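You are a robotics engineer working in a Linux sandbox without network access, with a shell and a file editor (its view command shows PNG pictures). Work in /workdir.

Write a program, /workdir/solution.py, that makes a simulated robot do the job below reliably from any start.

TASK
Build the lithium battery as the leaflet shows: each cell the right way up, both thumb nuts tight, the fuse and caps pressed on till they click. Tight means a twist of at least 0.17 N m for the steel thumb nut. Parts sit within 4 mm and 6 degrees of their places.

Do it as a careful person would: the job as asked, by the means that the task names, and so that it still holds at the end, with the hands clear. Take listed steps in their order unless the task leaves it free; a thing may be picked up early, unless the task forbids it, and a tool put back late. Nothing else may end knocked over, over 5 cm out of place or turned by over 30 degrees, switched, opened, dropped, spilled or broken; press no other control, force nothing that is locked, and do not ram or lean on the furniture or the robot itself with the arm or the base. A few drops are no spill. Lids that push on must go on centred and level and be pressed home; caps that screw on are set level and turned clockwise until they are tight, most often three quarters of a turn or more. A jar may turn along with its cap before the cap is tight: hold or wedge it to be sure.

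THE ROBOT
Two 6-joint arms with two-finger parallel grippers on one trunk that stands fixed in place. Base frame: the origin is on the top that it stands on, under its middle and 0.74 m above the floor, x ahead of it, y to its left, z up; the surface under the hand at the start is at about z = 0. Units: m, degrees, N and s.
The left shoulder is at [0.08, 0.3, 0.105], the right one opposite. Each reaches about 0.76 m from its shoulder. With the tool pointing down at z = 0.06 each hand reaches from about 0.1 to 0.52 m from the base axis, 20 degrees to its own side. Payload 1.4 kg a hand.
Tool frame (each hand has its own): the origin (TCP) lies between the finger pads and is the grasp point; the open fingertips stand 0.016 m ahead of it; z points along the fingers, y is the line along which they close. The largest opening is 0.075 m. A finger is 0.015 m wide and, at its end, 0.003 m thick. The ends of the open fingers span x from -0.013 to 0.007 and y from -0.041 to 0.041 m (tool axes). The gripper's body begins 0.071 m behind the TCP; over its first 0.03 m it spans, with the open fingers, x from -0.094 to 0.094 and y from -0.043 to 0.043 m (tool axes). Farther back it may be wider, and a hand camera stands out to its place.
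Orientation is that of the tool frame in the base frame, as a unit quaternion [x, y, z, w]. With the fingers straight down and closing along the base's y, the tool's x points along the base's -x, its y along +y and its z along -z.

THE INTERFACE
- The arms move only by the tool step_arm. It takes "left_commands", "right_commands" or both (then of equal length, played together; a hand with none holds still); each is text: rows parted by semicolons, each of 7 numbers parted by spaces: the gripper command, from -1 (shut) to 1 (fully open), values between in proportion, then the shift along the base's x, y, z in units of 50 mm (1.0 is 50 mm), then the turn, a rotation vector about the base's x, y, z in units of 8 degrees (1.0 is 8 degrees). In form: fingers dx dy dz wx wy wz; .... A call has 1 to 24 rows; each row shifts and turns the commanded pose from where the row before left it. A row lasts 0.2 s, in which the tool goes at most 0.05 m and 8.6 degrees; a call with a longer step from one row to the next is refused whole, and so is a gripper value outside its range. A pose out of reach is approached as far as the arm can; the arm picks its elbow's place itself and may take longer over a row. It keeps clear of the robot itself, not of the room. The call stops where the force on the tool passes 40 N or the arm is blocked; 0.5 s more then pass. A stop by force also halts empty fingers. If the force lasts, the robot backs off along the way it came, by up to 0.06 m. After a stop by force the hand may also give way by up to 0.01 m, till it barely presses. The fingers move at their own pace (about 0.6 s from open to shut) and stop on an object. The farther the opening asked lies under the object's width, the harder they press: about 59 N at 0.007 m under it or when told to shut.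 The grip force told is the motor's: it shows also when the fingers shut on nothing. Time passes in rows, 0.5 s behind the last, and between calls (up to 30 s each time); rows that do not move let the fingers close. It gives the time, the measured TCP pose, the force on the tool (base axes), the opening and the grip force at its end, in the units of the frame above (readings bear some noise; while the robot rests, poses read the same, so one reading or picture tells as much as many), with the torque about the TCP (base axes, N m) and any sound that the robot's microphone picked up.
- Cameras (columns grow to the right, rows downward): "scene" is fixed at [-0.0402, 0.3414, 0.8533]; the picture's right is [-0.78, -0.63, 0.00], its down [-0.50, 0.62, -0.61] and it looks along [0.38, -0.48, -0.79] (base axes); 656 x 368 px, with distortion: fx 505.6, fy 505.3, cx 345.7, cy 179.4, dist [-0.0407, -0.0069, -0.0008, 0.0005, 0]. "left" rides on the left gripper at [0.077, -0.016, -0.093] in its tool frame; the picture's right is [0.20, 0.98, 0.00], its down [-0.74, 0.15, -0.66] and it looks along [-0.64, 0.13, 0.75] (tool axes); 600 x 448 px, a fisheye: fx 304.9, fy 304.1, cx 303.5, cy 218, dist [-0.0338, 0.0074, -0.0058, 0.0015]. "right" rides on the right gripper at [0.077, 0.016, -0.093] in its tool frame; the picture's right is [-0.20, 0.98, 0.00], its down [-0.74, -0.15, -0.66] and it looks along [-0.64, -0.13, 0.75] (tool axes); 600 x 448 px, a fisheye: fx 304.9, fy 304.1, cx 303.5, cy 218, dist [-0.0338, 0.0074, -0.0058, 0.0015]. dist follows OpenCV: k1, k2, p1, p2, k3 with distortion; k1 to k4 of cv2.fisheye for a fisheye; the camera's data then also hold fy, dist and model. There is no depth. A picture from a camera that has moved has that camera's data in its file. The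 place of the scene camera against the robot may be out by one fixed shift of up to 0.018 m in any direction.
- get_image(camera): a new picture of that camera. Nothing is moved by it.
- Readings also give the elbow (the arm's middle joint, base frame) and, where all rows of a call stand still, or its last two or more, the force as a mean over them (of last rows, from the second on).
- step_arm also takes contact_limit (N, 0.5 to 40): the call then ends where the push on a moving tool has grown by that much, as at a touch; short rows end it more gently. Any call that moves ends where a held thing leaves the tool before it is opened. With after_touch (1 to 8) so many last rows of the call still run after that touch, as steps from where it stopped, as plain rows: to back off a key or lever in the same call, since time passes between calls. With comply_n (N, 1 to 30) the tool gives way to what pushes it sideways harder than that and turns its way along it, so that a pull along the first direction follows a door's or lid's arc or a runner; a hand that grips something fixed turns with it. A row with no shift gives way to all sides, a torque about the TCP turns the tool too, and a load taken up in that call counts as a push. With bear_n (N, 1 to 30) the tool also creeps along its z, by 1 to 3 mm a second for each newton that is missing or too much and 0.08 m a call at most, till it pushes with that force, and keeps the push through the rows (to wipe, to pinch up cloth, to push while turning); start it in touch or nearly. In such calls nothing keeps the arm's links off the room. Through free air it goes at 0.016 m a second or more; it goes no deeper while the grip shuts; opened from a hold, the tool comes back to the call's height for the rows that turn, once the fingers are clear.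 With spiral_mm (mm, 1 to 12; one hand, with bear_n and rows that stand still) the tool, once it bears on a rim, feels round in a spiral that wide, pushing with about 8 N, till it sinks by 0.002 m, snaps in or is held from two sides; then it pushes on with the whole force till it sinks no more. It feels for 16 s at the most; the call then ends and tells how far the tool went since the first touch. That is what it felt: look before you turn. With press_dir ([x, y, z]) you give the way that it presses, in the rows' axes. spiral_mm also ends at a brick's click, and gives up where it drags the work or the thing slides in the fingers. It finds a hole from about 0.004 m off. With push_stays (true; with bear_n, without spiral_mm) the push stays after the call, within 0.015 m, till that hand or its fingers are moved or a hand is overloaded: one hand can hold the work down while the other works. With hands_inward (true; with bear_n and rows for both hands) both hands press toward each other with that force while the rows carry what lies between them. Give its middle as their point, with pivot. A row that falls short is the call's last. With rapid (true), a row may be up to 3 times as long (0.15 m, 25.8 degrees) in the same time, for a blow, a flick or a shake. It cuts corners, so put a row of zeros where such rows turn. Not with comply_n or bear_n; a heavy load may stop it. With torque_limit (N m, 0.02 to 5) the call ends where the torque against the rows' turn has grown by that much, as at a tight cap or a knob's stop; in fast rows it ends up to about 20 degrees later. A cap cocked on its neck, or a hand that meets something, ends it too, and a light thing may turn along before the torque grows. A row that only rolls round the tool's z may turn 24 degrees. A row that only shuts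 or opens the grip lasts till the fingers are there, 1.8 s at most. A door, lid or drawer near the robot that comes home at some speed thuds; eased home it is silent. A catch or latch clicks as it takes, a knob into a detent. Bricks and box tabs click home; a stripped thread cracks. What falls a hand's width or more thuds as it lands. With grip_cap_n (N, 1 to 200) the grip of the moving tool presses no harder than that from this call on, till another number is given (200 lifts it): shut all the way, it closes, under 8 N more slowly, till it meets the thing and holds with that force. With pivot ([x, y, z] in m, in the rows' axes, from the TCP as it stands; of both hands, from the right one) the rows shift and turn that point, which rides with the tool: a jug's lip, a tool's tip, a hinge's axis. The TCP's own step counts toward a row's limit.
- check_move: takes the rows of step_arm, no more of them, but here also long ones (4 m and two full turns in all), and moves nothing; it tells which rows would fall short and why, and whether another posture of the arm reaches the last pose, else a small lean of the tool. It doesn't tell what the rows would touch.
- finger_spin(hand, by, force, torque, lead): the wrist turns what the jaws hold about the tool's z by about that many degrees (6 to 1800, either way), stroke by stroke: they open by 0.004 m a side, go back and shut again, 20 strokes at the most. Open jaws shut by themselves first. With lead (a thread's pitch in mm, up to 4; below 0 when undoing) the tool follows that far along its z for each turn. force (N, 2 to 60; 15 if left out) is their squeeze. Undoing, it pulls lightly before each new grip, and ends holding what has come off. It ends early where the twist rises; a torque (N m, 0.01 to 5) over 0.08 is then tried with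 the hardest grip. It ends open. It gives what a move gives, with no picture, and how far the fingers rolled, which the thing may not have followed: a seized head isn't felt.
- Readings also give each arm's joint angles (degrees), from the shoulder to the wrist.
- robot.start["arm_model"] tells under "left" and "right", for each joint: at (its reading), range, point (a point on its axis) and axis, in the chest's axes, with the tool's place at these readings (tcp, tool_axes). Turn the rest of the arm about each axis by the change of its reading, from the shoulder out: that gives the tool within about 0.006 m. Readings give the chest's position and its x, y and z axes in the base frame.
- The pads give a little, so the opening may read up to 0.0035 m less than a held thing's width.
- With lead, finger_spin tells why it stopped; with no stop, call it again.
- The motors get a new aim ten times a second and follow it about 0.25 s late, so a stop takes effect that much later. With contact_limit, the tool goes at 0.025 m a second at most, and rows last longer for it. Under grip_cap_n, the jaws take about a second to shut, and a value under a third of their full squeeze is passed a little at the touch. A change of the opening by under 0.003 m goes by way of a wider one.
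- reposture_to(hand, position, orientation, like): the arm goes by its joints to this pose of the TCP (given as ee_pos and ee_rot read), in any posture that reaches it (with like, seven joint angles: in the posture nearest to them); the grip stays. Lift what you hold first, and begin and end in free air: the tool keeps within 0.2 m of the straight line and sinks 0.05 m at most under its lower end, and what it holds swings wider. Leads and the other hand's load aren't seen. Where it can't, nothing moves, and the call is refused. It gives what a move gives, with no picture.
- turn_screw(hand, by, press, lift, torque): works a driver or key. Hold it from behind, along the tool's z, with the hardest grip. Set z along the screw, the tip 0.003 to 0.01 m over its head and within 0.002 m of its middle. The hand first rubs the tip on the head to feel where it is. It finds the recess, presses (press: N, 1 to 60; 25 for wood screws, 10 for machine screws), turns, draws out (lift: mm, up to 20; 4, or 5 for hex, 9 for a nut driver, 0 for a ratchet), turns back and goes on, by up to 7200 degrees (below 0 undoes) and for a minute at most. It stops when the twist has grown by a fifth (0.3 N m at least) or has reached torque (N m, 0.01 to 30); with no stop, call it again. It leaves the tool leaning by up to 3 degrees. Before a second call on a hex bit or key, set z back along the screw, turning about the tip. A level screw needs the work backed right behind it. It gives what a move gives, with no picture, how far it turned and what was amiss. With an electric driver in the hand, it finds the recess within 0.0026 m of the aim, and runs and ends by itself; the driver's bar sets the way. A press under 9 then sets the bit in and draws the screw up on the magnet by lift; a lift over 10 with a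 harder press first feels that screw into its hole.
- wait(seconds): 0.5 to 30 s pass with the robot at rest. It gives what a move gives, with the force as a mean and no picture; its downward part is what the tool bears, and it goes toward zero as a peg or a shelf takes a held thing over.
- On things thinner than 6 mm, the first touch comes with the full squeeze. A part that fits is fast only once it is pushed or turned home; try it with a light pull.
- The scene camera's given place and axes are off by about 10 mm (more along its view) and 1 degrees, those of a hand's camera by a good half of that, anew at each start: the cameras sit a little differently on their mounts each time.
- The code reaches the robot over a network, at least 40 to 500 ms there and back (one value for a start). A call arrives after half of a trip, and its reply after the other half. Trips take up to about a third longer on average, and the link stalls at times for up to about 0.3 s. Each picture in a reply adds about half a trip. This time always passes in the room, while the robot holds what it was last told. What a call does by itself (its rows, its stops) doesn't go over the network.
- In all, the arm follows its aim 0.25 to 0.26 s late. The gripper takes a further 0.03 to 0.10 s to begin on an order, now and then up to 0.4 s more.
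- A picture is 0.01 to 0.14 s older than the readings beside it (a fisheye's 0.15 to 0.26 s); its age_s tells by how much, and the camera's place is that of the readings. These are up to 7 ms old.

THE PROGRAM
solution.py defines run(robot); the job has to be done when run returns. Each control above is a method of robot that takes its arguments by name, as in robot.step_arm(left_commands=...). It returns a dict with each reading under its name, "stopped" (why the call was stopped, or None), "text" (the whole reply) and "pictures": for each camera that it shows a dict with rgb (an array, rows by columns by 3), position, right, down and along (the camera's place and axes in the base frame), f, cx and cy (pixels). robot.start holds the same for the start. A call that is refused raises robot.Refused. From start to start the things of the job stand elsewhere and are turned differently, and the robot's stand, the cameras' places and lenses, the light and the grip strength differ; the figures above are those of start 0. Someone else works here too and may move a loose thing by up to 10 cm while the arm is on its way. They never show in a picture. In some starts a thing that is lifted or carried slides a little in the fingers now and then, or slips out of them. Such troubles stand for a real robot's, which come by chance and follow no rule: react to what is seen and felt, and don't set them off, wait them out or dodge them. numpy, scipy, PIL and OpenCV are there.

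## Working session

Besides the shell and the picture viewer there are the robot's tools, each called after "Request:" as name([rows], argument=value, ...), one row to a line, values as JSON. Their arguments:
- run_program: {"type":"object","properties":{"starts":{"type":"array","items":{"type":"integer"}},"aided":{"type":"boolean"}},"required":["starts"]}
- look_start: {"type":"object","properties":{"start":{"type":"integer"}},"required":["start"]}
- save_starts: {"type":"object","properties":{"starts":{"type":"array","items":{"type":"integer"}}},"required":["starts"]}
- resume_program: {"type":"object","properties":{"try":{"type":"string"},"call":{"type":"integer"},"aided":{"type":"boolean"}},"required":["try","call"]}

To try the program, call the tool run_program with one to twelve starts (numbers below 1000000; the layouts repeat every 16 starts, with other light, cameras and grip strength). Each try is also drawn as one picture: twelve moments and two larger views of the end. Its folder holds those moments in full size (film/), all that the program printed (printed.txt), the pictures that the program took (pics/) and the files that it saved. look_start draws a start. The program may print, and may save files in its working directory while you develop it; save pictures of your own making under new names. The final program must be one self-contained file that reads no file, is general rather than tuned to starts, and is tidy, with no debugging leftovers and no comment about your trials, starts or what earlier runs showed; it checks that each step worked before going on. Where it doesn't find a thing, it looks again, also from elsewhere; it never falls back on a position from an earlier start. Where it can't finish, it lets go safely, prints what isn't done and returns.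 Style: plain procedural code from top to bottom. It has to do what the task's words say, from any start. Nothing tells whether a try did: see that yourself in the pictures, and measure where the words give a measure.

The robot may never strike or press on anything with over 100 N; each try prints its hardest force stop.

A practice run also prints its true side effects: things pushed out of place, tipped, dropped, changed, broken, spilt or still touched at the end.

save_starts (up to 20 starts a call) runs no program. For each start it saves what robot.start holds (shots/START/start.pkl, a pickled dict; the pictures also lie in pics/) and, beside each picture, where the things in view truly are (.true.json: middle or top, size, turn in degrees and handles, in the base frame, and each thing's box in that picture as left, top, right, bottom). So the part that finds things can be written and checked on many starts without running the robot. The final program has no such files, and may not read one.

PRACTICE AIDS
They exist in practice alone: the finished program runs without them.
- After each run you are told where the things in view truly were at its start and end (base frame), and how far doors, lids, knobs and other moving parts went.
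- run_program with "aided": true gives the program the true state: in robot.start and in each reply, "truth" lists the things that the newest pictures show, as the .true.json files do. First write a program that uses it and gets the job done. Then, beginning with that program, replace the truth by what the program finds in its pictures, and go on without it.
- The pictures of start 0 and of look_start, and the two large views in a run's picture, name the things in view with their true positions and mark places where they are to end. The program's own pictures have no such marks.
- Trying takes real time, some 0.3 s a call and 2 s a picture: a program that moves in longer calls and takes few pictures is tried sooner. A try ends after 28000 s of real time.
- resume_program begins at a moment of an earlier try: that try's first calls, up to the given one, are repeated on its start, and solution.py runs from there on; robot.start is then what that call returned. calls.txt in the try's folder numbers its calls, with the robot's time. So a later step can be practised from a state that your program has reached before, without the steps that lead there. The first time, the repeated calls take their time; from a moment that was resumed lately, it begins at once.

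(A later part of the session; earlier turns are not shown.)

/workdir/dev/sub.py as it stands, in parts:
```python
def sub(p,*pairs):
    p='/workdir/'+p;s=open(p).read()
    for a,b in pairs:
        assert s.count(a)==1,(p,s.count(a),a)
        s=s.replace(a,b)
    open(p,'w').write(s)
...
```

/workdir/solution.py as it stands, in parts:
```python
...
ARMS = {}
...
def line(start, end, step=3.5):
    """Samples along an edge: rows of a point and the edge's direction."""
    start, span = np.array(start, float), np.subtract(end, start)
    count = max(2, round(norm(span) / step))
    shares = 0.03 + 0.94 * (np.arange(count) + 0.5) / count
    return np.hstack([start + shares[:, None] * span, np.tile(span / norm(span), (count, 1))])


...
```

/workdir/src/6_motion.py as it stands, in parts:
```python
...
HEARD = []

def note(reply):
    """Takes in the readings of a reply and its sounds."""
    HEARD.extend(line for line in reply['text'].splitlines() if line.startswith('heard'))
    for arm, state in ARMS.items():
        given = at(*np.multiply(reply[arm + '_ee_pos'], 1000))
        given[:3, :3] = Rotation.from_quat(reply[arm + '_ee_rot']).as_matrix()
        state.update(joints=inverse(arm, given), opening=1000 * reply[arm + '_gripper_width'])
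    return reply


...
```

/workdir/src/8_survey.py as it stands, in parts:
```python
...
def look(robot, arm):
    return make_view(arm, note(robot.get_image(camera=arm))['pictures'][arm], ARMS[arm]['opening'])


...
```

```bash
cd /workdir && cat dev/mk.py dev/hook.py dev/full.py dev/x0.py dev/sub.py dev/vw.py dev/lib.py
```

```text
# mk.py exp.py [run tag [k]]: solution.py = src + hooks + experiment (+ state at a mark of an earlier run)
import sys,glob,pickle,base64,zlib
src=''.join(open(f).read() for f in sorted(glob.glob('/workdir/src/[0-9]*.py')))
if len(sys.argv)>1:
    src=src.replace('def run(robot)','def main(robot)')+'\n'+open('/workdir/dev/hook.py').read()+'\n'+open(sys.argv[1]).read()
    if len(sys.argv)>2:
        L=[e for e in pickle.load(open(glob.glob('/workdir/runs/%s*'%sys.argv[2])[0]+'/log.pkl','rb')) if e['tag']==sys.argv[3]]
        s=L[int(sys.argv[4]) if len(sys.argv)>4 else 0]['state'];print('resume at call',s['calls'])
        src+='\nSTATE=%r\n'%base64.b64encode(zlib.compress(pickle.dumps(s)))
open('/workdir/solution.py','w').write(src)
# ---- development hooks (not part of the final program)
import builtins
OUT=[]
def print(*a,**k): OUT.append(' '.join(map(str,a)))
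import pickle,copy,time,base64,zlib,traceback
np.set_printoptions(suppress=True,linewidth=220,precision=1)
TAIL=4;LOG=[];CALLS=[0];NP=[0];T0=time.time()
def show(M):
    v=untwist(M);return np.r_[v[:3],v[3:]/DEG]
class Wrap:
    def __init__(s,r): s.r=r;s.start=r.start;s.Refused=r.Refused
    def __getattr__(s,n):
        def f(**k):
            r=getattr(s.r,n)(**k);CALLS[0]+=1
            if n=='get_image': NP[0]+=1;s.pic=r['pictures'][k['camera']]
            else:
                s.last=r
                if r.get('stopped'): print('  STOP@%d'%CALLS[0],r['stopped'])
                for l in r['text'].split('\n'):
                    if not l.startswith(('t:','left','right','chest')) and l.strip(): print('  TEXT@%d'%CALLS[0],l[:300])
            return r
        return f
def state(): return copy.deepcopy(dict(ARMS=ARMS,PARTS=PARTS,ROOM=ROOM,BARE=BARE_BENCH,FAILED=FAILED,calls=CALLS[0]))
_look=look
def look(robot,arm):
    import sys
    v=_look(robot,arm);p=dict(robot.pic);p['rgb']=cv2.imencode('.png',p['rgb'])[1]
    LOG.append(dict(tag=sys._getframe(1).f_code.co_name,arm=arm,pic=p,state=state()));return v
def mark(tag):
    LOG.append(dict(tag=tag,state=state()));print('# %s call %d pic %d t %.0f cpu %.0f'%(tag,CALLS[0],sum('pic' in e for e in LOG),time.time()-T0,time.process_time()))
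def run(robot):
    w=Wrap(robot)
    try:
        if 'STATE' in globals():
            s=pickle.loads(zlib.decompress(base64.b64decode(STATE)));ARMS.update(s['ARMS']);PARTS[:]=s['PARTS'];ROOM.update(s['ROOM']);CALLS[0]=s['calls'];BARE_BENCH[:]=s.get('BARE',BENCH);FAILED[:]=s.get('FAILED',[])
            for a in ARMS.values(): a.setdefault('aim',a['joints']+PLAY*a['heading'])
        dev(w)
    except Exception: print(traceback.format_exc()[-1500:])
    open('out.txt','w').write('\n'.join(OUT)+'\n');builtins.print('\n'.join(l[:200] for l in OUT[-TAIL:]))
    pickle.dump(LOG,open('log.pkl','wb'))
VERB=[1]
def spy(name,level,fmt):
    f=globals()[name]
    def g(*a,**k):
        r=f(*a,**k)
        if VERB[0]>=level: print('  '*level+name,fmt(r,*a,**k),'@%d'%CALLS[0])
        return r
    globals()[name]=g
spy('sight',3,lambda r,v,p,*a,**k:'%s %s s%.2f n%d'%(p['kind'],show(inv(p['pose'])@r[0]),r[1],r[2]))
spy('height_over',2,lambda r,p,A,s:'%.1f %s'%(r,show(inv(A['pose']@s)@p['pose'])));spy('sight_stack',3,lambda r,*a:'%s %s'%(r,show(part_of('holder')['pose'])));spy('glance',1,lambda r,*a:r)
spy('pick',1,lambda r,robot,p,w:'%s %s %s c%.2f tilt%.0f w%.1f %s'%(r,p['kind'],w['arm'],w['cost'],np.arcsin(w['grasp'][2,0])/DEG,ARMS[w['arm']]['opening'],show(p['in hand']@w['grasp']) if r else ''))
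for n in('approach','enter','push_home','leave','set_down'): spy(n,1,lambda r,*a:r)
def F(robot,arm): return np.array(robot.last[arm+'_contact_force'])
def xfetch(robot,p,seats):
    A=part_of(FITS[p['kind']][0]);up=FITS[p['kind']][1]+8
    G=[at(*A['pose'][:2,3],A['seat'][2,3],yaw_of(A['pose']))@s for s in seats];w=plan(p,G,up)
    if not w or w['cost']>1.7:
        r=plan_relay(p,G,up);print('relay',w and w['cost'],r and r['cost'])
        if r and (not w or r['cost']+.3<w['cost']): assert pick(robot,p,r);set_down(robot,r['arm'],r['end']);w=plan(p,G,up)
    k=np.argmin([apart(g,w['end']) for g in G]);seat=seats[k]@inv(G[k])@w['end']
    assert pick(robot,p,w);assert approach(robot,w['arm'],A,seat);p['to']=seat;p['arm']=w['arm'];mark('hover '+p['kind'])
    return w['arm'],A,seat
def xall(robot,p,seats):
    a=xfetch(robot,p,seats);assert enter(robot,*a);assert push_home(robot,*a);leave(robot,*a);mark('placed '+p['kind'])
spy('gauge',1,lambda r,robot,arm,g:'%s %s'%(r,show(ARMS[arm]['held']['in hand'])[:3]))
spy('next_aim',2,lambda r,m,c:r if m else '')
for n in('search','free_hand','reach_for','tighten'): spy(n,1,lambda r,*a:r)
spy('run_nut',1,lambda r,robot,n,s,a:'%s %s %.1f range %.0f'%(r,s['arm'],a/TURN,(s['last']-s['first'])/DEG))
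spy('survey',1,lambda r,*a:'%s %s'%(r,[(p['kind'],*p['pose'][:2,3].round().astype(int).tolist()) for p in PARTS]))
_bi=build_in
def build_in(robot,kind,seat):
    mark('begin '+kind);return _bi(robot,kind,seat)
_fa=fasten
def fasten(*a):
    mark('fasten');return _fa(*a)
def dev(robot):
    VERB[0]=2;main(robot);mark('end')
VERB=[1]
def spy(name,level,fmt):
    f=globals()[name]
    def g(*a,**k):
        r=f(*a,**k)
        if VERB[0]>=level: print('  '*level+name,fmt(r,*a,**k),'@%d'%CALLS[0])
        return r
    globals()[name]=g
spy('sight',3,lambda r,v,p,*a,**k:'%s %s s%.2f n%d'%(p['kind'],show(inv(p['pose'])@r[0]),r[1],r[2]))
spy('height_over',2,lambda r,p,A,s:'%.1f %s'%(r,show(inv(A['pose']@s)@p['pose'])));spy('sight_stack',3,lambda r,*a:'%s %s'%(r,show(part_of('holder')['pose'])));spy('glance',1,lambda r,*a:r)
spy('pick',1,lambda r,robot,p,w:'%s %s %s c%.2f tilt%.0f w%.1f %s'%(r,p['kind'],w['arm'],w['cost'],np.arcsin(w['grasp'][2,0])/DEG,ARMS[w['arm']]['opening'],show(p['in hand']@w['grasp']) if r else ''))
for n in('approach','enter','push_home','leave','set_down'): spy(n,1,lambda r,*a:r)
def F(robot,arm): return np.array(robot.last[arm+'_contact_force'])
def xfetch(robot,p,seats):
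    A=part_of(FITS[p['kind']][0]);up=FITS[p['kind']][1]+8
    G=[at(*A['pose'][:2,3],A['seat'][2,3],yaw_of(A['pose']))@s for s in seats];w=plan(p,G,up)
    if not w or w['cost']>1.7:
        r=plan_relay(p,G,up);print('relay',w and w['cost'],r and r['cost'])
        if r and (not w or r['cost']+.3<w['cost']): assert pick(robot,p,r);set_down(robot,r['arm'],r['end']);w=plan(p,G,up)
    k=np.argmin([apart(g,w['end']) for g in G]);seat=seats[k]@inv(G[k])@w['end']
    assert pick(robot,p,w);assert approach(robot,w['arm'],A,seat);p['to']=seat;p['arm']=w['arm'];mark('hover '+p['kind'])
    return w['arm'],A,seat
def xall(robot,p,seats):
    a=xfetch(robot,p,seats);assert enter(robot,*a);assert push_home(robot,*a);leave(robot,*a);mark('placed '+p['kind'])
def sub(p,*pairs):
    p='/workdir/'+p;s=open(p).read()
    for a,b in pairs:
        assert s.count(a)==1,(p,s.count(a),a)
        s=s.replace(a,b)
    open(p,'w').write(s)
def cut(p,a,b,new):
    p='/workdir/'+p;s=open(p).read();i=s.index(a);j=s.index(b,i+1) if b else len(s)
    open(p,'w').write(s[:i]+new+s[j:])
# vw.py run "indices" [cols] [scale] : logged pictures with the believed poses of the parts near the tool (state after the fit)
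exec(open('/workdir/dev/lib.py').read())
L=load(sys.argv[1]);I=[i for i,e in enumerate(L) if 'pic' in e];ims=[];lab=[]
for k in eval(sys.argv[2]):
    if k>=len(I): continue
    e=L[I[k]];v=restore(e);nx=L[min(I[k]+1,len(L)-1)]['state']['PARTS']
    if len(nx)==len(PARTS): 
        for p,q in zip(PARTS,nx):
            if p is not ARMS[e['arm']]['held']: p['pose']=q['pose'] if apart(p['pose'],q['pose'])<15 else p['pose']
            elif 'in hand' in q: p['pose']=v['tool']@q['in hand']
    s=3;im=cv2.resize(rgb(v),None,fx=s,fy=s,interpolation=cv2.INTER_CUBIC)
    if not os.environ.get('RAW'):
      for p in PARTS:
        if apart(p['pose'],v['tool'])<130 and (p['seat'] is None or 'cell' not in p['kind'] or os.environ.get('CELLS')):
            E=visible_edges(v,p['kind'],p['pose'],solids_but(p))
            for u in (project(v,carry(p['pose'],E[:,:3]))+0.5)*s-0.5: cv2.circle(im,tuple((u*16).round().astype(int)),16,(0,255,0) if p is not ARMS[e['arm']]['held'] else (255,0,255),-1,cv2.LINE_AA,4)
    x0,x1,y0,y1=eval(os.environ.get('CROP','130,470,20,330'))
    ims.append(im[y0*s:y1*s,x0*s:x1*s][::-1,::-1]);lab.append('%d %s c%d'%(k%len(I),e['tag'],e['state']['calls']))
sheet(ims,int(sys.argv[3]) if len(sys.argv)>3 else 3,'/workdir/v/a.png',float(sys.argv[4]) if len(sys.argv)>4 else 0.55,lab)
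import glob,pickle,sys,os,time
sys.path.insert(0,'/workdir/dev')
exec(compile(''.join(open(f).read() for f in sorted(glob.glob('/workdir/src/[0-9]*.py'))),'/workdir/v/all.py','exec'))
open('/workdir/v/all.py','w').write(''.join(open(f).read() for f in sorted(glob.glob('/workdir/src/[0-9]*.py'))))
from sheet import sheet
np.set_printoptions(suppress=True,linewidth=200,precision=2)
SETS=sorted(glob.glob('/workdir/runs/00[78]_start*'),key=lambda s:int(s.split('start')[1])%16)
def reset():
    for a in SIDE: ARMS[a]=dict(errors=np.zeros(8),mount=GIVEN_MOUNT[a].copy())
def rgb(view): return (255*np.clip(view['light'],0,1)**(0.75/2.2)).astype(np.uint8)
def draw(view,items,s=2,crop=None,others=()):
    im=cv2.resize(rgb(view),None,fx=s,fy=s,interpolation=cv2.INTER_CUBIC);U=[]
    for it in items:
        kind,pose=it[:2]
        E=visible_edges(view,kind,pose,others)
        if not len(E): continue
        u=project(view,carry(pose,E[:,:3]));U.append(u)
        for p in (u+0.5)*s-0.5: cv2.circle(im,tuple((p*16).round().astype(int)),14,it[2] if len(it)>2 else (0,255,0),-1,cv2.LINE_AA,4)
    if crop is not None and U:
        u=np.vstack(U);a=np.maximum(u.min(0)-crop,0).astype(int)*s;b=(u.max(0)+crop).astype(int)*s;im=im[a[1]:b[1],a[0]:b[0]]
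    return im[::-1,::-1]
def show(M):
    v=untwist(M);return np.r_[v[:3],v[3:]/DEG]
def load(run):
    return pickle.load(open(glob.glob('/workdir/runs/%s*'%run)[0]+'/log.pkl','rb'))
def restore(e):
    import copy
    s=copy.deepcopy(e['state']);ARMS.update(s['ARMS']);PARTS[:]=s['PARTS'];ROOM.clear();ROOM.update(s['ROOM'])
    if 'pic' in e:
        p=dict(e['pic']);p['rgb']=cv2.imdecode(p['rgb'],1);return make_view(e['arm'],p,ARMS[e['arm']]['opening'])
def pics(run): return [e for e in load(run) if 'pic' in e]
```

```bash
cd /workdir && cat > /tmp/ed.py <<'EOF'
exec(open('/workdir/dev/sub.py').read())
sub('src/6_motion.py',('''def note(reply):
    """Takes in the readings of a reply and its sounds."""
    HEARD.extend(line for line in reply['text'].splitlines() if line.startswith('heard'))
    for arm, state in ARMS.items():
''','''def listen(reply):
    HEARD.extend(line for line in reply['text'].splitlines() if line.startswith('heard'))
    return reply


def note(reply):
    """Takes in the readings of a reply and its sounds."""
    listen(reply)
    for arm, state in ARMS.items():
'''))
sub('src/8_survey.py',("note(robot.get_image(camera=arm))","listen(robot.get_image(camera=arm))"))
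EOF
python3 /tmp/ed.py && python3 dev/mk.py dev/full.py && python3 -c "import ast;ast.parse(open('solution.py').read())"
```

```text
(no output)
```

Request:
run_program(starts=[48,52,53,58])

```text
start 48: the program ran to its end; ended at 1971 s after 949 calls; force stops 0; side effects: none; picture: runs/038_start48/film.png
truly, at the start (base frame, m): 
truly, at the end (base frame, m): black cell holder middle [0.359, -0.092, 0.057], turned -89.0 degrees; lithium cell middle [0.337, -0.11, 0.041], turned 31.0 degrees; lithium cell middle [0.335, -0.038, 0.041], turned 65.0 degrees; lithium cell middle [0.339, -0.146, 0.041], turned -2.0 degrees; lithium cell middle [0.381, -0.11, 0.041], turned 0.0 degrees; lithium cell middle [0.38, -0.037, 0.041], turned -177.0 degrees; lithium cell middle [0.336, -0.074, 0.041], turned -145.0 degrees; lithium cell middle [0.383, -0.145, 0.041], turned -163.0 degrees; orange cell frame middle [0.36, -0.091, 0.081], turned -89.0 degrees; wide copper link middle [0.359, -0.092, 0.085], turned -89.0 degrees; red terminal link middle [0.362, -0.145, 0.095], turned 91.0 degrees; black terminal link middle [0.358, -0.036, 0.095], turned 91.0 degrees; grey battery cover middle [0.233, 0.1, 0.016], turned -1.0 degrees; steel thumb nut middle [0.167, -0.096, 0.009], turned -101.0 degrees; steel thumb nut middle [0.22, -0.17, 0.009], turned 108.0 degrees; yellow block fuse middle [0.256, -0.128, 0.013], turned -96.0 degrees
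  search True @948
A cover could not be put in.
Not done: cover, nuts, fuse, caps
# end call 949 pic 366 t 2011 cpu 184

start 52: the program ran to its end; ended at 1422 s after 661 calls; force stops 0; side effects: none; picture: runs/038_start52/film.png
truly, at the start (base frame, m): black cell holder middle [0.36, -0.051, 0.057], turned -103.0 degrees; lithium cell middle [0.244, 0.105, 0.035], turned -90.0 degrees; lithium cell middle [0.341, 0.147, 0.035], turned -92.0 degrees; lithium cell middle [0.224, 0.175, 0.035], turned -92.0 degrees; lithium cell middle [0.396, 0.167, 0.035], turned -106.0 degrees; lithium cell middle [0.344, 0.237, 0.035], turned -69.0 degrees; lithium cell middle [0.408, 0.11, 0.035], turned -93.0 degrees; lithium cell middle [0.287, 0.211, 0.035], turned -73.0 degrees; lithium cell middle [0.312, 0.094, 0.035], turned -86.0 degrees; orange cell frame middle [0.234, -0.278, 0.005], turned 23.0 degrees; wide copper link middle [0.482, 0.141, 0.009], turned -2.0 degrees; red terminal link middle [0.521, 0.219, 0.019], turned -121.0 degrees; black terminal link middle [0.489, -0.166, 0.019], turned 91.0 degrees; grey battery cover middle [0.462, -0.307, 0.016], turned -102.0 degrees; steel thumb nut middle [0.19, -0.048, 0.009], turned -63.0 degrees; steel thumb nut middle [0.256, 0.045, 0.009], turned -75.0 degrees
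truly, at the end (base frame, m): black cell holder middle [0.366, -0.053, 0.057], turned -105.0 degrees; lithium cell middle [0.34, -0.064, 0.041], turned 165.0 degrees; lithium cell middle [0.359, 0.005, 0.041], turned 71.0 degrees; lithium cell middle [0.373, -0.111, 0.041], turned -121.0 degrees; lithium cell middle [0.382, -0.075, 0.041], turned -162.0 degrees; lithium cell middle [0.401, -0.006, 0.041], turned -137.0 degrees; lithium cell middle [0.331, -0.099, 0.041], turned -163.0 degrees; lithium cell middle [0.349, -0.03, 0.041], turned 170.0 degrees; orange cell frame middle [0.367, -0.053, 0.081], turned -105.0 degrees; wide copper link middle [0.366, -0.053, 0.085], turned 75.0 degrees; red terminal link middle [0.187, 0.035, 0.019], turned -180.0 degrees; black terminal link middle [0.489, -0.166, 0.019], turned 91.0 degrees; grey battery cover middle [0.462, -0.307, 0.016], turned -102.0 degrees; steel thumb nut middle [0.19, -0.048, 0.009], turned -63.0 degrees; steel thumb nut middle [0.256, 0.045, 0.009], turned -75.0 degrees; yellow block fuse middle [0.255, -0.06, 0.013], turned -109.0 degrees
  search True @659
A red link could not be put in.
Not done: links, cover, nuts, fuse, caps
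# end call 661 pic 257 t 1528 cpu 289

start 53: the program ran to its end; ended at 2643 s after 1354 calls; force stops 5, the hardest at 44 N; side effects: none; picture: runs/038_start53/film.png
truly, at the start (base frame, m): black cell holder middle [0.343, -0.243, 0.057], turned 92.0 degrees; lithium cell middle [0.225, -0.058, 0.035], turned -112.0 degrees; lithium cell middle [0.327, -0.106, 0.035], turned -76.0 degrees; lithium cell middle [0.186, 0.003, 0.035], turned -74.0 degrees; lithium cell middle [0.368, 0.029, 0.035], turned -50.0 degrees; lithium cell middle [0.421, 0.091, 0.035], turned 91.0 degrees; lithium cell middle [0.413, -0.038, 0.035], turned -86.0 degrees; lithium cell middle [0.199, 0.085, 0.035], turned -71.0 degrees; lithium cell middle [0.288, -0.026, 0.035], turned -80.0 degrees; orange cell frame middle [0.195, -0.482, 0.005], turned -13.0 degrees; wide copper link middle [0.487, -0.001, 0.009], turned -147.0 degrees; red terminal link middle [0.46, -0.163, 0.019], turned -129.0 degrees; black terminal link middle [0.491, -0.306, 0.019], turned 138.0 degrees; grey battery cover middle [0.444, -0.472, 0.016], turned -101.0 degrees; steel thumb nut middle [0.186, -0.135, 0.009], turned -102.0 degrees; steel thumb nut middle [0.23, -0.169, 0.009], turned -81.0 degrees
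truly, at the end (base frame, m): black cell holder middle [0.356, -0.232, 0.057], turned 94.0 degrees; lithium cell middle [0.333, -0.215, 0.041], turned -21.0 degrees; lithium cell middle [0.382, -0.285, 0.041], turned -29.0 degrees; lithium cell middle [0.332, -0.179, 0.041], turned 169.0 degrees; lithium cell middle [0.376, -0.176, 0.041], turned -77.0 degrees; lithium cell middle [0.338, -0.287, 0.041], turned 138.0 degrees; lithium cell middle [0.377, -0.212, 0.041], turned 96.0 degrees; lithium cell middle [0.335, -0.251, 0.041], turned 23.0 degrees; lithium cell middle [0.379, -0.249, 0.041], turned 178.0 degrees; orange cell frame middle [0.357, -0.231, 0.081], turned 94.0 degrees; wide copper link middle [0.356, -0.231, 0.085], turned -86.0 degrees; red terminal link middle [0.355, -0.177, 0.095], turned -87.0 degrees; black terminal link middle [0.362, -0.285, 0.095], turned -87.0 degrees; grey battery cover middle [0.251, 0.004, 0.016], turned 1.0 degrees; steel thumb nut middle [0.186, -0.135, 0.009], turned -102.0 degrees; steel thumb nut middle [0.23, -0.169, 0.009], turned -81.0 degrees
  TEXT@1353 stops so far: 5, the hardest at 44 N
  TEXT@1354 stops so far: 5, the hardest at 44 N
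Not done: cover, nuts, fuse, caps
# end call 1354 pic 555 t 2886 cpu 249

start 58: the program ran to its end; ended at 2497 s after 1070 calls; force stops 0; side effects: none; picture: runs/038_start58/film.png
truly, at the start (base frame, m): black cell holder middle [0.354, -0.122, 0.057], turned -92.0 degrees; lithium cell middle [0.26, 0.051, 0.035], turned -43.0 degrees; lithium cell middle [0.348, 0.14, 0.035], turned -102.0 degrees; lithium cell middle [0.19, -0.008, 0.035], turned -76.0 degrees; lithium cell middle [0.485, 0.078, 0.035], turned -117.0 degrees; lithium cell middle [0.475, 0.172, 0.035], turned -122.0 degrees; lithium cell middle [0.404, 0.054, 0.035], turned -97.0 degrees; lithium cell middle [0.166, 0.064, 0.035], turned -84.0 degrees; lithium cell middle [0.328, 0.049, 0.035], turned -66.0 degrees; orange cell frame middle [0.226, -0.375, 0.005], turned 7.0 degrees; wide copper link middle [0.465, -0.074, 0.009], turned -1.0 degrees; red terminal link middle [0.396, 0.134, 0.019], turned 1.0 degrees; black terminal link middle [0.454, -0.216, 0.019], turned -86.0 degrees; grey battery cover middle [0.422, -0.371, 0.016], turned -93.0 degrees; steel thumb nut middle [0.186, -0.068, 0.009], turned -71.0 degrees; steel thumb nut middle [0.256, -0.047, 0.009], turned 10.0 degrees
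truly, at the end (base frame, m): black cell holder middle [0.353, -0.122, 0.057], turned -92.0 degrees; lithium cell middle [0.33, -0.139, 0.041], turned -171.0 degrees; lithium cell middle [0.332, -0.103, 0.041], turned 152.0 degrees; lithium cell middle [0.333, -0.067, 0.041], turned 36.0 degrees; lithium cell middle [0.328, -0.175, 0.041], turned -130.0 degrees; orange cell frame middle [0.353, -0.122, 0.08], turned 88.0 degrees; wide copper link middle [0.352, -0.122, 0.085], turned -92.0 degrees; red terminal link middle [0.356, -0.067, 0.095], turned -92.0 degrees; black terminal link middle [0.351, -0.176, 0.095], turned -91.0 degrees; grey battery cover middle [0.353, -0.122, 0.1], turned -92.0 degrees; steel thumb nut middle [0.35, -0.208, 0.108], turned -168.0 degrees; steel thumb nut middle [0.357, -0.036, 0.108], turned 172.0 degrees; yellow block fuse middle [0.333, -0.121, 0.113], turned -93.0 degrees; red terminal cap middle [0.344, -0.067, 0.111], turned -76.0 degrees; black terminal cap middle [0.339, -0.176, 0.111], turned 46.0 degrees
  push_home True @1064
  leave True @1068
The battery is built.
# end call 1070 pic 344 t 2551 cpu 161
```

```bash
cd /workdir && cut -c1-170 runs/038_start58/out.txt | grep -v "next_aim  @" | head -330
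```

```text
  survey True [('holder', 356, -118), ('frame', 233, -374), ('cover', 427, -367), ('plus cell', 472, 178), ('plus cell', 404, 59), ('minus cell', 485, 85), ('plus cell', 
# begin plus cell call 29 pic 13 t 70 cpu 19
  reach_for True @39
  pick True plus cell left c0.99 tilt-16 w30.8 [ 1.   0.4  0.8  0.   0.6 -0. ] @42
  approach True @46
    height_over 3.0 [-0.7 -0.4  2.6 -0.3  1.5 -0.3] @50
  enter True @50
    height_over 0.2 [-0.7 -0.3  0.2  0.1  0.1 -0.2] @52
  push_home True @52
  leave True @56
# begin minus cell call 56 pic 23 t 115 cpu 21
  reach_for True @65
  STOP@67 stopped in row 9 (right hand): the held thing left the tool; the commanded pose is now the measured one
  TEXT@67 stopped in row 9 (right hand): the held thing left the tool; the commanded pose is now the measured one
  pick False minus cell right c1.10 tilt-0 w0.1  @68
  free_hand None @72
  search True @100
  reach_for True @107
  pick True minus cell right c1.10 tilt-8 w31.2 [ 0.6  0.2 -0.4  0.1 -0.1 -0.3] @110
  approach True @114
    height_over 9.3 [ 0.2 -0.7  9.  -0.7 -0.5 -0. ] @118
  enter True @118
    height_over 0.3 [-0.7 -0.2  0.3 -0.1 -0.1  0.1] @120
  push_home True @120
  leave True @124
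# begin plus cell call 124 pic 48 t 231 cpu 31
  reach_for True @136
  pick True plus cell left c0.89 tilt10 w31.2 [-0.   0.4 -0.2 -0.  -0.  -0.1] @139
  approach True @146
    height_over 12.2 [-0.  -0.9 12.  -0.4 -0.5  0.3] @156
  enter True @156
    height_over 1.4 [ 0.2 -0.3  1.3  0.2  0.   0.3] @158
  push_home True @158
  leave True @162
# begin plus cell call 162 pic 61 t 294 cpu 35
  reach_for True @171
  pick True plus cell right c1.05 tilt-0 w31.2 [ 0.5  0.3 -0.  -0.   0.   0. ] @174
  approach True @179
    height_over 8.1 [ 0.6 -0.9  7.8 -0.8 -0.4 -0.1] @185
  enter True @185
    height_over -0.1 [-0.2 -0.7 -0.2 -0.1 -0.2  0.1] @187
  push_home True @187
  leave True @191
# begin minus cell call 191 pic 72 t 357 cpu 42
  reach_for True @198
  pick True minus cell right c1.04 tilt-0 w31.1 [-0.4 -0.2  0.   0.   0.1 -0. ] @201
  approach True @206
    height_over 20.0 [ 3.6  0.3 19.9  0.  -0.4  0.1] @216
    next_aim [-1.5 -1. ] @216
    height_over 13.7 [ 0.5  0.6 13.5  0.6 -0.5 -0.1] @222
  enter True @222
    height_over 0.3 [ 0.5  0.4  0.2  0.  -0.3 -0.2] @224
  push_home True @224
  leave True @228
# begin minus cell call 228 pic 88 t 425 cpu 49
  reach_for True @237
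  pick True minus cell left c1.32 tilt-16 w30.9 [ 1.   0.4  0.5 -0.1  0.7  0.5] @240
  approach True @244
    height_over 11.3 [-0.5 -0.  11.1 -0.4  0.7 -0.4] @250
  enter True @250
    height_over -0.0 [-0.3  0.1 -0.  -0.  -0.2 -0.2] @252
  push_home True @252
  leave True @256
# begin plus cell call 256 pic 99 t 475 cpu 53
  reach_for True @269
  STOP@271 stopped in row 9 (right hand): the held thing left the tool; the commanded pose is now the measured one
  TEXT@271 stopped in row 9 (right hand): the held thing left the tool; the commanded pose is now the measured one
  pick False plus cell right c1.42 tilt-24 w0.2  @272
  free_hand None @276
  search True @277
  reach_for True @286
  pick True plus cell left c1.51 tilt-24 w30.7 [ 0.6  0.4 -0.7 -0.   0.6  0.2] @289
  approach True @293
    height_over 20.1 [-3.9  0.7 19.9  0.1  0.4  0.3] @301
    next_aim [-1.5 -1. ] @301
    height_over 3.0 [-1.   0.2  2.7 -0.2  1.1 -0. ] @311
  enter True @311
    height_over 0.1 [-0.7 -0.1  0.1 -0.1  0.2  0.2] @313
  push_home True @313
  leave True @317
# begin minus cell call 317 pic 121 t 580 cpu 66
  reach_for True @326
  pick True minus cell right c1.10 tilt-0 w30.7 [ 1.1  0.1 -0.   0.1  0.1  0. ] @329
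  approach True @333
    height_over 10.3 [ 0.1  0.6 10.1  0.8 -0.   0. ] @337
  enter True @337
    height_over -0.6 [-0.5  0.3 -0.6 -0.1  0.1 -0.1] @339
  push_home True @339
  leave True @343
# begin frame call 343 pic 131 t 648 cpu 74
  reach_for True @352
  pick True frame right c1.63 tilt-8 w11.6 [-1.5  0.3 -0.5  0.2 -0.3 -0.1] @355
  approach True @359
    height_over 36.8 [-0.9 -1.8 36.7  0.1 -0.  -0.3] @365
    next_aim [-1.  1.] @365
    height_over 37.6 [-1.1  2.1 36.9  0.3  0.3  0. ] @373
    next_aim [ 2.  -1.5] @373
    height_over 33.7 [ 0.5 -0.5 33.  -0.   0.4  0. ] @381
    next_aim [-1.5 -2.5] @381
    height_over 37.3 [-1.7 -2.5 37.1  0.   0.1  0.1] @391
    next_aim [2.  2.5] @391
    height_over 37.7 [ 1.8  3.8 36.9  0.5  0.2 -0.4] @397
    next_aim [-3.5  0.5] @398
    height_over 37.4 [-5.9  0.  37.   0.1  0.2 -0.2] @402
    next_aim [-1.  4.] @403
    height_over 37.6 [-0.2  5.  37.   0.4  0.2 -0.3] @411
    next_aim [4.5 0. ] @412
    height_over 37.4 [ 4.6 -0.8 36.9  0.1  0.3 -0.3] @418
    next_aim [ 1.  -4.5] @419
    height_over 37.5 [-0.9 -4.2 36.9  0.3  0.2 -0.2] @423
    next_aim [-4.5 -2.5] @424
    height_over 37.4 [-5.8 -1.4 37.   0.3  0.1  0.1] @430
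  enter False @431
  approach True @436
    height_over 29.1 [-0.8  0.2 28.  -0.8 -0.3 -0.2] @440
  enter True @440
    height_over 0.4 [-0.7 -0.2  0.2 -0.  -0.1  0. ] @442
  push_home True @442
  leave True @446
# begin wide link call 446 pic 176 t 904 cpu 105
  reach_for False @451
  pick False wide link right c1.03 tilt-16 w40.7  @451
  free_hand None @452
  search True @452
  reach_for True @464
  pick True wide link right c1.07 tilt-8 w27.2 [ 0.7  0.2  1.4 -0.  -0.1  0.2] @467
  approach True @472
    height_over 0.9 [-0.3  0.5  0.3  0.7  0.6 -0.3] @478
  enter True @478
    height_over -0.1 [-0.2  0.2 -0.2  0.   0.3 -0. ] @480
  push_home True @480
  leave True @484
# begin red link call 484 pic 189 t 986 cpu 111
  reach_for True @492
  pick True red link left c1.01 tilt-16 w12.6 [ 0.8  0.4 -1.  -0.   0.3  0.1] @495
  approach True @499
    height_over 10.7 [-2.9 -0.9  9.9  0.3 -3.6  0.1] @509
    next_aim [-1.5  1. ] @509
    height_over 13.1 [-3.6 -1.8 11.5  2.6 -2.2  0.4] @519
    next_aim [ 1.5 -1. ] @519
    height_over 11.2 [-3.  -1.7  9.8  2.9  0.3  0.5] @529
    next_aim [-1. -2.] @529
    height_over 11.4 [-1.  -4.3 11.2 -0.4 -0.3  0.1] @539
    next_aim [1. 2.] @540
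    height_over 11.9 [ 1.   3.4 11.7  0.3 -0.4  0.5] @550
    next_aim [-3.  -0.5] @550
    height_over 3.4 [-3.5 -0.6  3.2 -0.3  0.5 -0.4] @560
  enter True @560
    height_over 3.0 [-2.4  0.5  2.9  0.3  0.3  0.1] @562
  push_home True @562
  leave True @566
# begin black link call 566 pic 227 t 1199 cpu 122
  reach_for True @574
  pick True black link right c1.09 tilt-16 w12.7 [ 0.8  0.1 -0.8  0.   0.5 -0.3] @577
  approach True @581
    height_over 5.3 [-0.4 -0.8  4.6 -1.  -1.  -0.4] @589
  enter True @589
    height_over -0.4 [-1.8  1.3 -0.5 -0.1 -0.  -0.6] @591
  push_home True @591
  leave True @595
# begin cover call 595 pic 239 t 1258 cpu 126
  reach_for True @605
  pick True cover right c1.29 tilt-16 w51.4 [-0.7  0.3 -0.8  0.2  0.1 -0.2] @608
  glance True @614
  approach True @615
    height_over 24.3 [ 1.3 -4.2 22.9 -0.8 -0.5  0. ] @619
    next_aim [-1.  1.] @620
    height_over 22.0 [ 0.2 -1.3 20.  -1.2 -0.8 -0.2] @626
  enter True @626
    height_over -0.4 [ 0.4  0.1 -0.7 -0.1 -0.1 -0.3] @628
  push_home True @628
  leave True @632
# begin nut call 632 pic 253 t 1327 cpu 131
  reach_for True @640
  pick True nut right c0.97 tilt10 w22.6 [-0.5  0.2  1.  -0.   0.2 -0. ] @643
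  gauge True [-1.3  0.4 20.8] @650
  approach True @652
    height_over 7.0 [ 0.7 -0.9  7.   0.1 -0.3 -0.1] @656
    next_aim [-1.5  1. ] @656
    height_over 7.2 [-1.7  2.1  7.1  0.3  0.  -0.3] @662
    next_aim [ 1.5 -1. ] @662
    height_over 3.6 [ 2.5  0.1  3.5  0.4 -0.7 -0.3] @670
  enter True @670
    height_over -0.2 [ 1.8  0.6 -0.3  0.3 -0.4 -0.6] @672
  push_home True @672
  leave True @676
# begin nut call 676 pic 271 t 1426 cpu 134
  reach_for True @683
  pick True nut right c0.87 tilt-8 w22.6 [-0.6  0.3  0.5 -0.   0.  -0. ] @686
  gauge True [ 1.2  0.3 21.4] @692
  approach True @694
    height_over 0.2 [-1.  -0.9  0.  -0.3  0.8 -0.1] @700
  enter True @700
    height_over 0.1 [-0.1 -0.6  0.  -0.1  0.3  0.3] @702
  push_home True @702
  leave True @706
# fasten call 706 pic 283 t 1495 cpu 138
  run_nut False right 4.2 range 158 @749
  STOP@825 stopped in row 16 (right hand): the held thing left the tool; the commanded pose is now the measured one
  TEXT@825 stopped in row 16 (right hand): the held thing left the tool; the commanded pose is now the measured one
  STOP@829 stopped in row 12 (right hand): the held thing left the tool; the commanded pose is now the measured one
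  TEXT@829 stopped in row 12 (right hand): the held thing left the tool; the commanded pose is now the measured one
  STOP@833 stopped in row 13 (right hand): the held thing left the tool; the commanded pose is now the measured one
  TEXT@833 stopped in row 13 (right hand): the held thing left the tool; the commanded pose is now the measured one
  run_nut False right 9.0 range 240 @833
  run_nut False right -0.6 range 240 @838
  STOP@864 stopped in row 14 (right hand): the held thing left the tool; the commanded pose is now the measured one
  TEXT@864 stopped in row 14 (right hand): the held thing left the tool; the commanded pose is now the measured one
  STOP@868 stopped in row 15 (right hand): the held thing left the tool; the commanded pose is now the measured one
  TEXT@868 stopped in row 15 (right hand): the held thing left the tool; the commanded pose is now the measured one
  STOP@872 stopped in row 15 (right hand): the held thing left the tool; the commanded pose is now the measured one
  TEXT@872 stopped in row 15 (right hand): the held thing left the tool; the commanded pose is now the measured one
  STOP@876 stopped in row 15 (right hand): the held thing left the tool; the commanded pose is now the measured one
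  TEXT@876 stopped in row 15 (right hand): the held thing left the tool; the commanded pose is now the measured one
  STOP@880 stopped in row 14 (right hand): the held thing left the tool; the commanded pose is now the measured one
  TEXT@880 stopped in row 14 (right hand): the held thing left the tool; the commanded pose is now the measured one
  STOP@884 stopped in row 15 (right hand): the held thing left the tool; the commanded pose is now the measured one
  TEXT@884 stopped in row 15 (right hand): the held thing left the tool; the commanded pose is now the measured one
  STOP@888 stopped in row 14 (right hand): the held thing left the tool; the commanded pose is now the measured one
  TEXT@888 stopped in row 14 (right hand): the held thing left the tool; the commanded pose is now the measured one
  run_nut True right 5.0 range 158 @892
  tighten True @898
  tighten True @926
# begin fuse call 929 pic 291 t 2202 cpu 143
  reach_for False @941
  pick False fuse right c1.23 tilt-16 w34.5  @941
  free_hand None @942
  search True @942
  reach_for True @954
  pick True fuse right c1.33 tilt-16 w21.1 [ 1.8  0.4  2.5  0.   0.4 -0.2] @957
  gauge True [ 8.3  0.4 33. ] @963
  approach True @965
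    height_over 7.5 [-0.9  1.4  7.5  0.  -0.1 -0.3] @975
    next_aim [ 0.  -0.5] @975
    height_over 4.7 [0.5 0.6 4.6 0.1 0.2 0.1] @985
  enter True @985
  TEXT@986 heard: snap
    height_over -0.1 [ 0.4  0.5 -0.2 -0.2 -0.2  0.1] @987
  push_home True @987
  leave True @991
# begin red cap call 991 pic 313 t 2371 cpu 150
  reach_for True @999
  pick True red cap right c1.29 tilt20 w19.5 [-0.   0.2 -0.4 -0.   0.1 -0. ] @1002
  gauge True [-3.8  0.3 20.1] @1008
  approach True @1010
    height_over 2.2 [ 2.2  0.4  1.9  0.2 -1.6 -0.2] @1020
  enter True @1020
  TEXT@1021 heard: snap
    height_over 0.8 [-0.  -0.6  0.7 -0.5 -0.1 -0.2] @1022
  push_home True @1022
  leave True @1026
# begin black cap call 1026 pic 327 t 2455 cpu 154
  reach_for False @1033
  pick False black cap right c1.35 tilt20 w33.4  @1033
  free_hand None @1034
  search True @1035
  reach_for True @1042
  pick True black cap right c1.09 tilt10 w19.6 [ 0.3  0.   0.2 -0.   0.1  0. ] @1045
  gauge True [-1.3  0.1 20.4] @1052
  approach True @1054
    height_over 3.0 [ 3.2  0.4  2.7  0.8 -1.4 -0.1] @1062
  enter True @1062
  TEXT@1063 heard: snap
    height_over 0.7 [ 0.6 -0.2  0.7 -0.   0.1 -0.1] @1064
  push_home True @1064
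  leave True @1068
The battery is built.
# end call 1070 pic 344 t 2551 cpu 161
```

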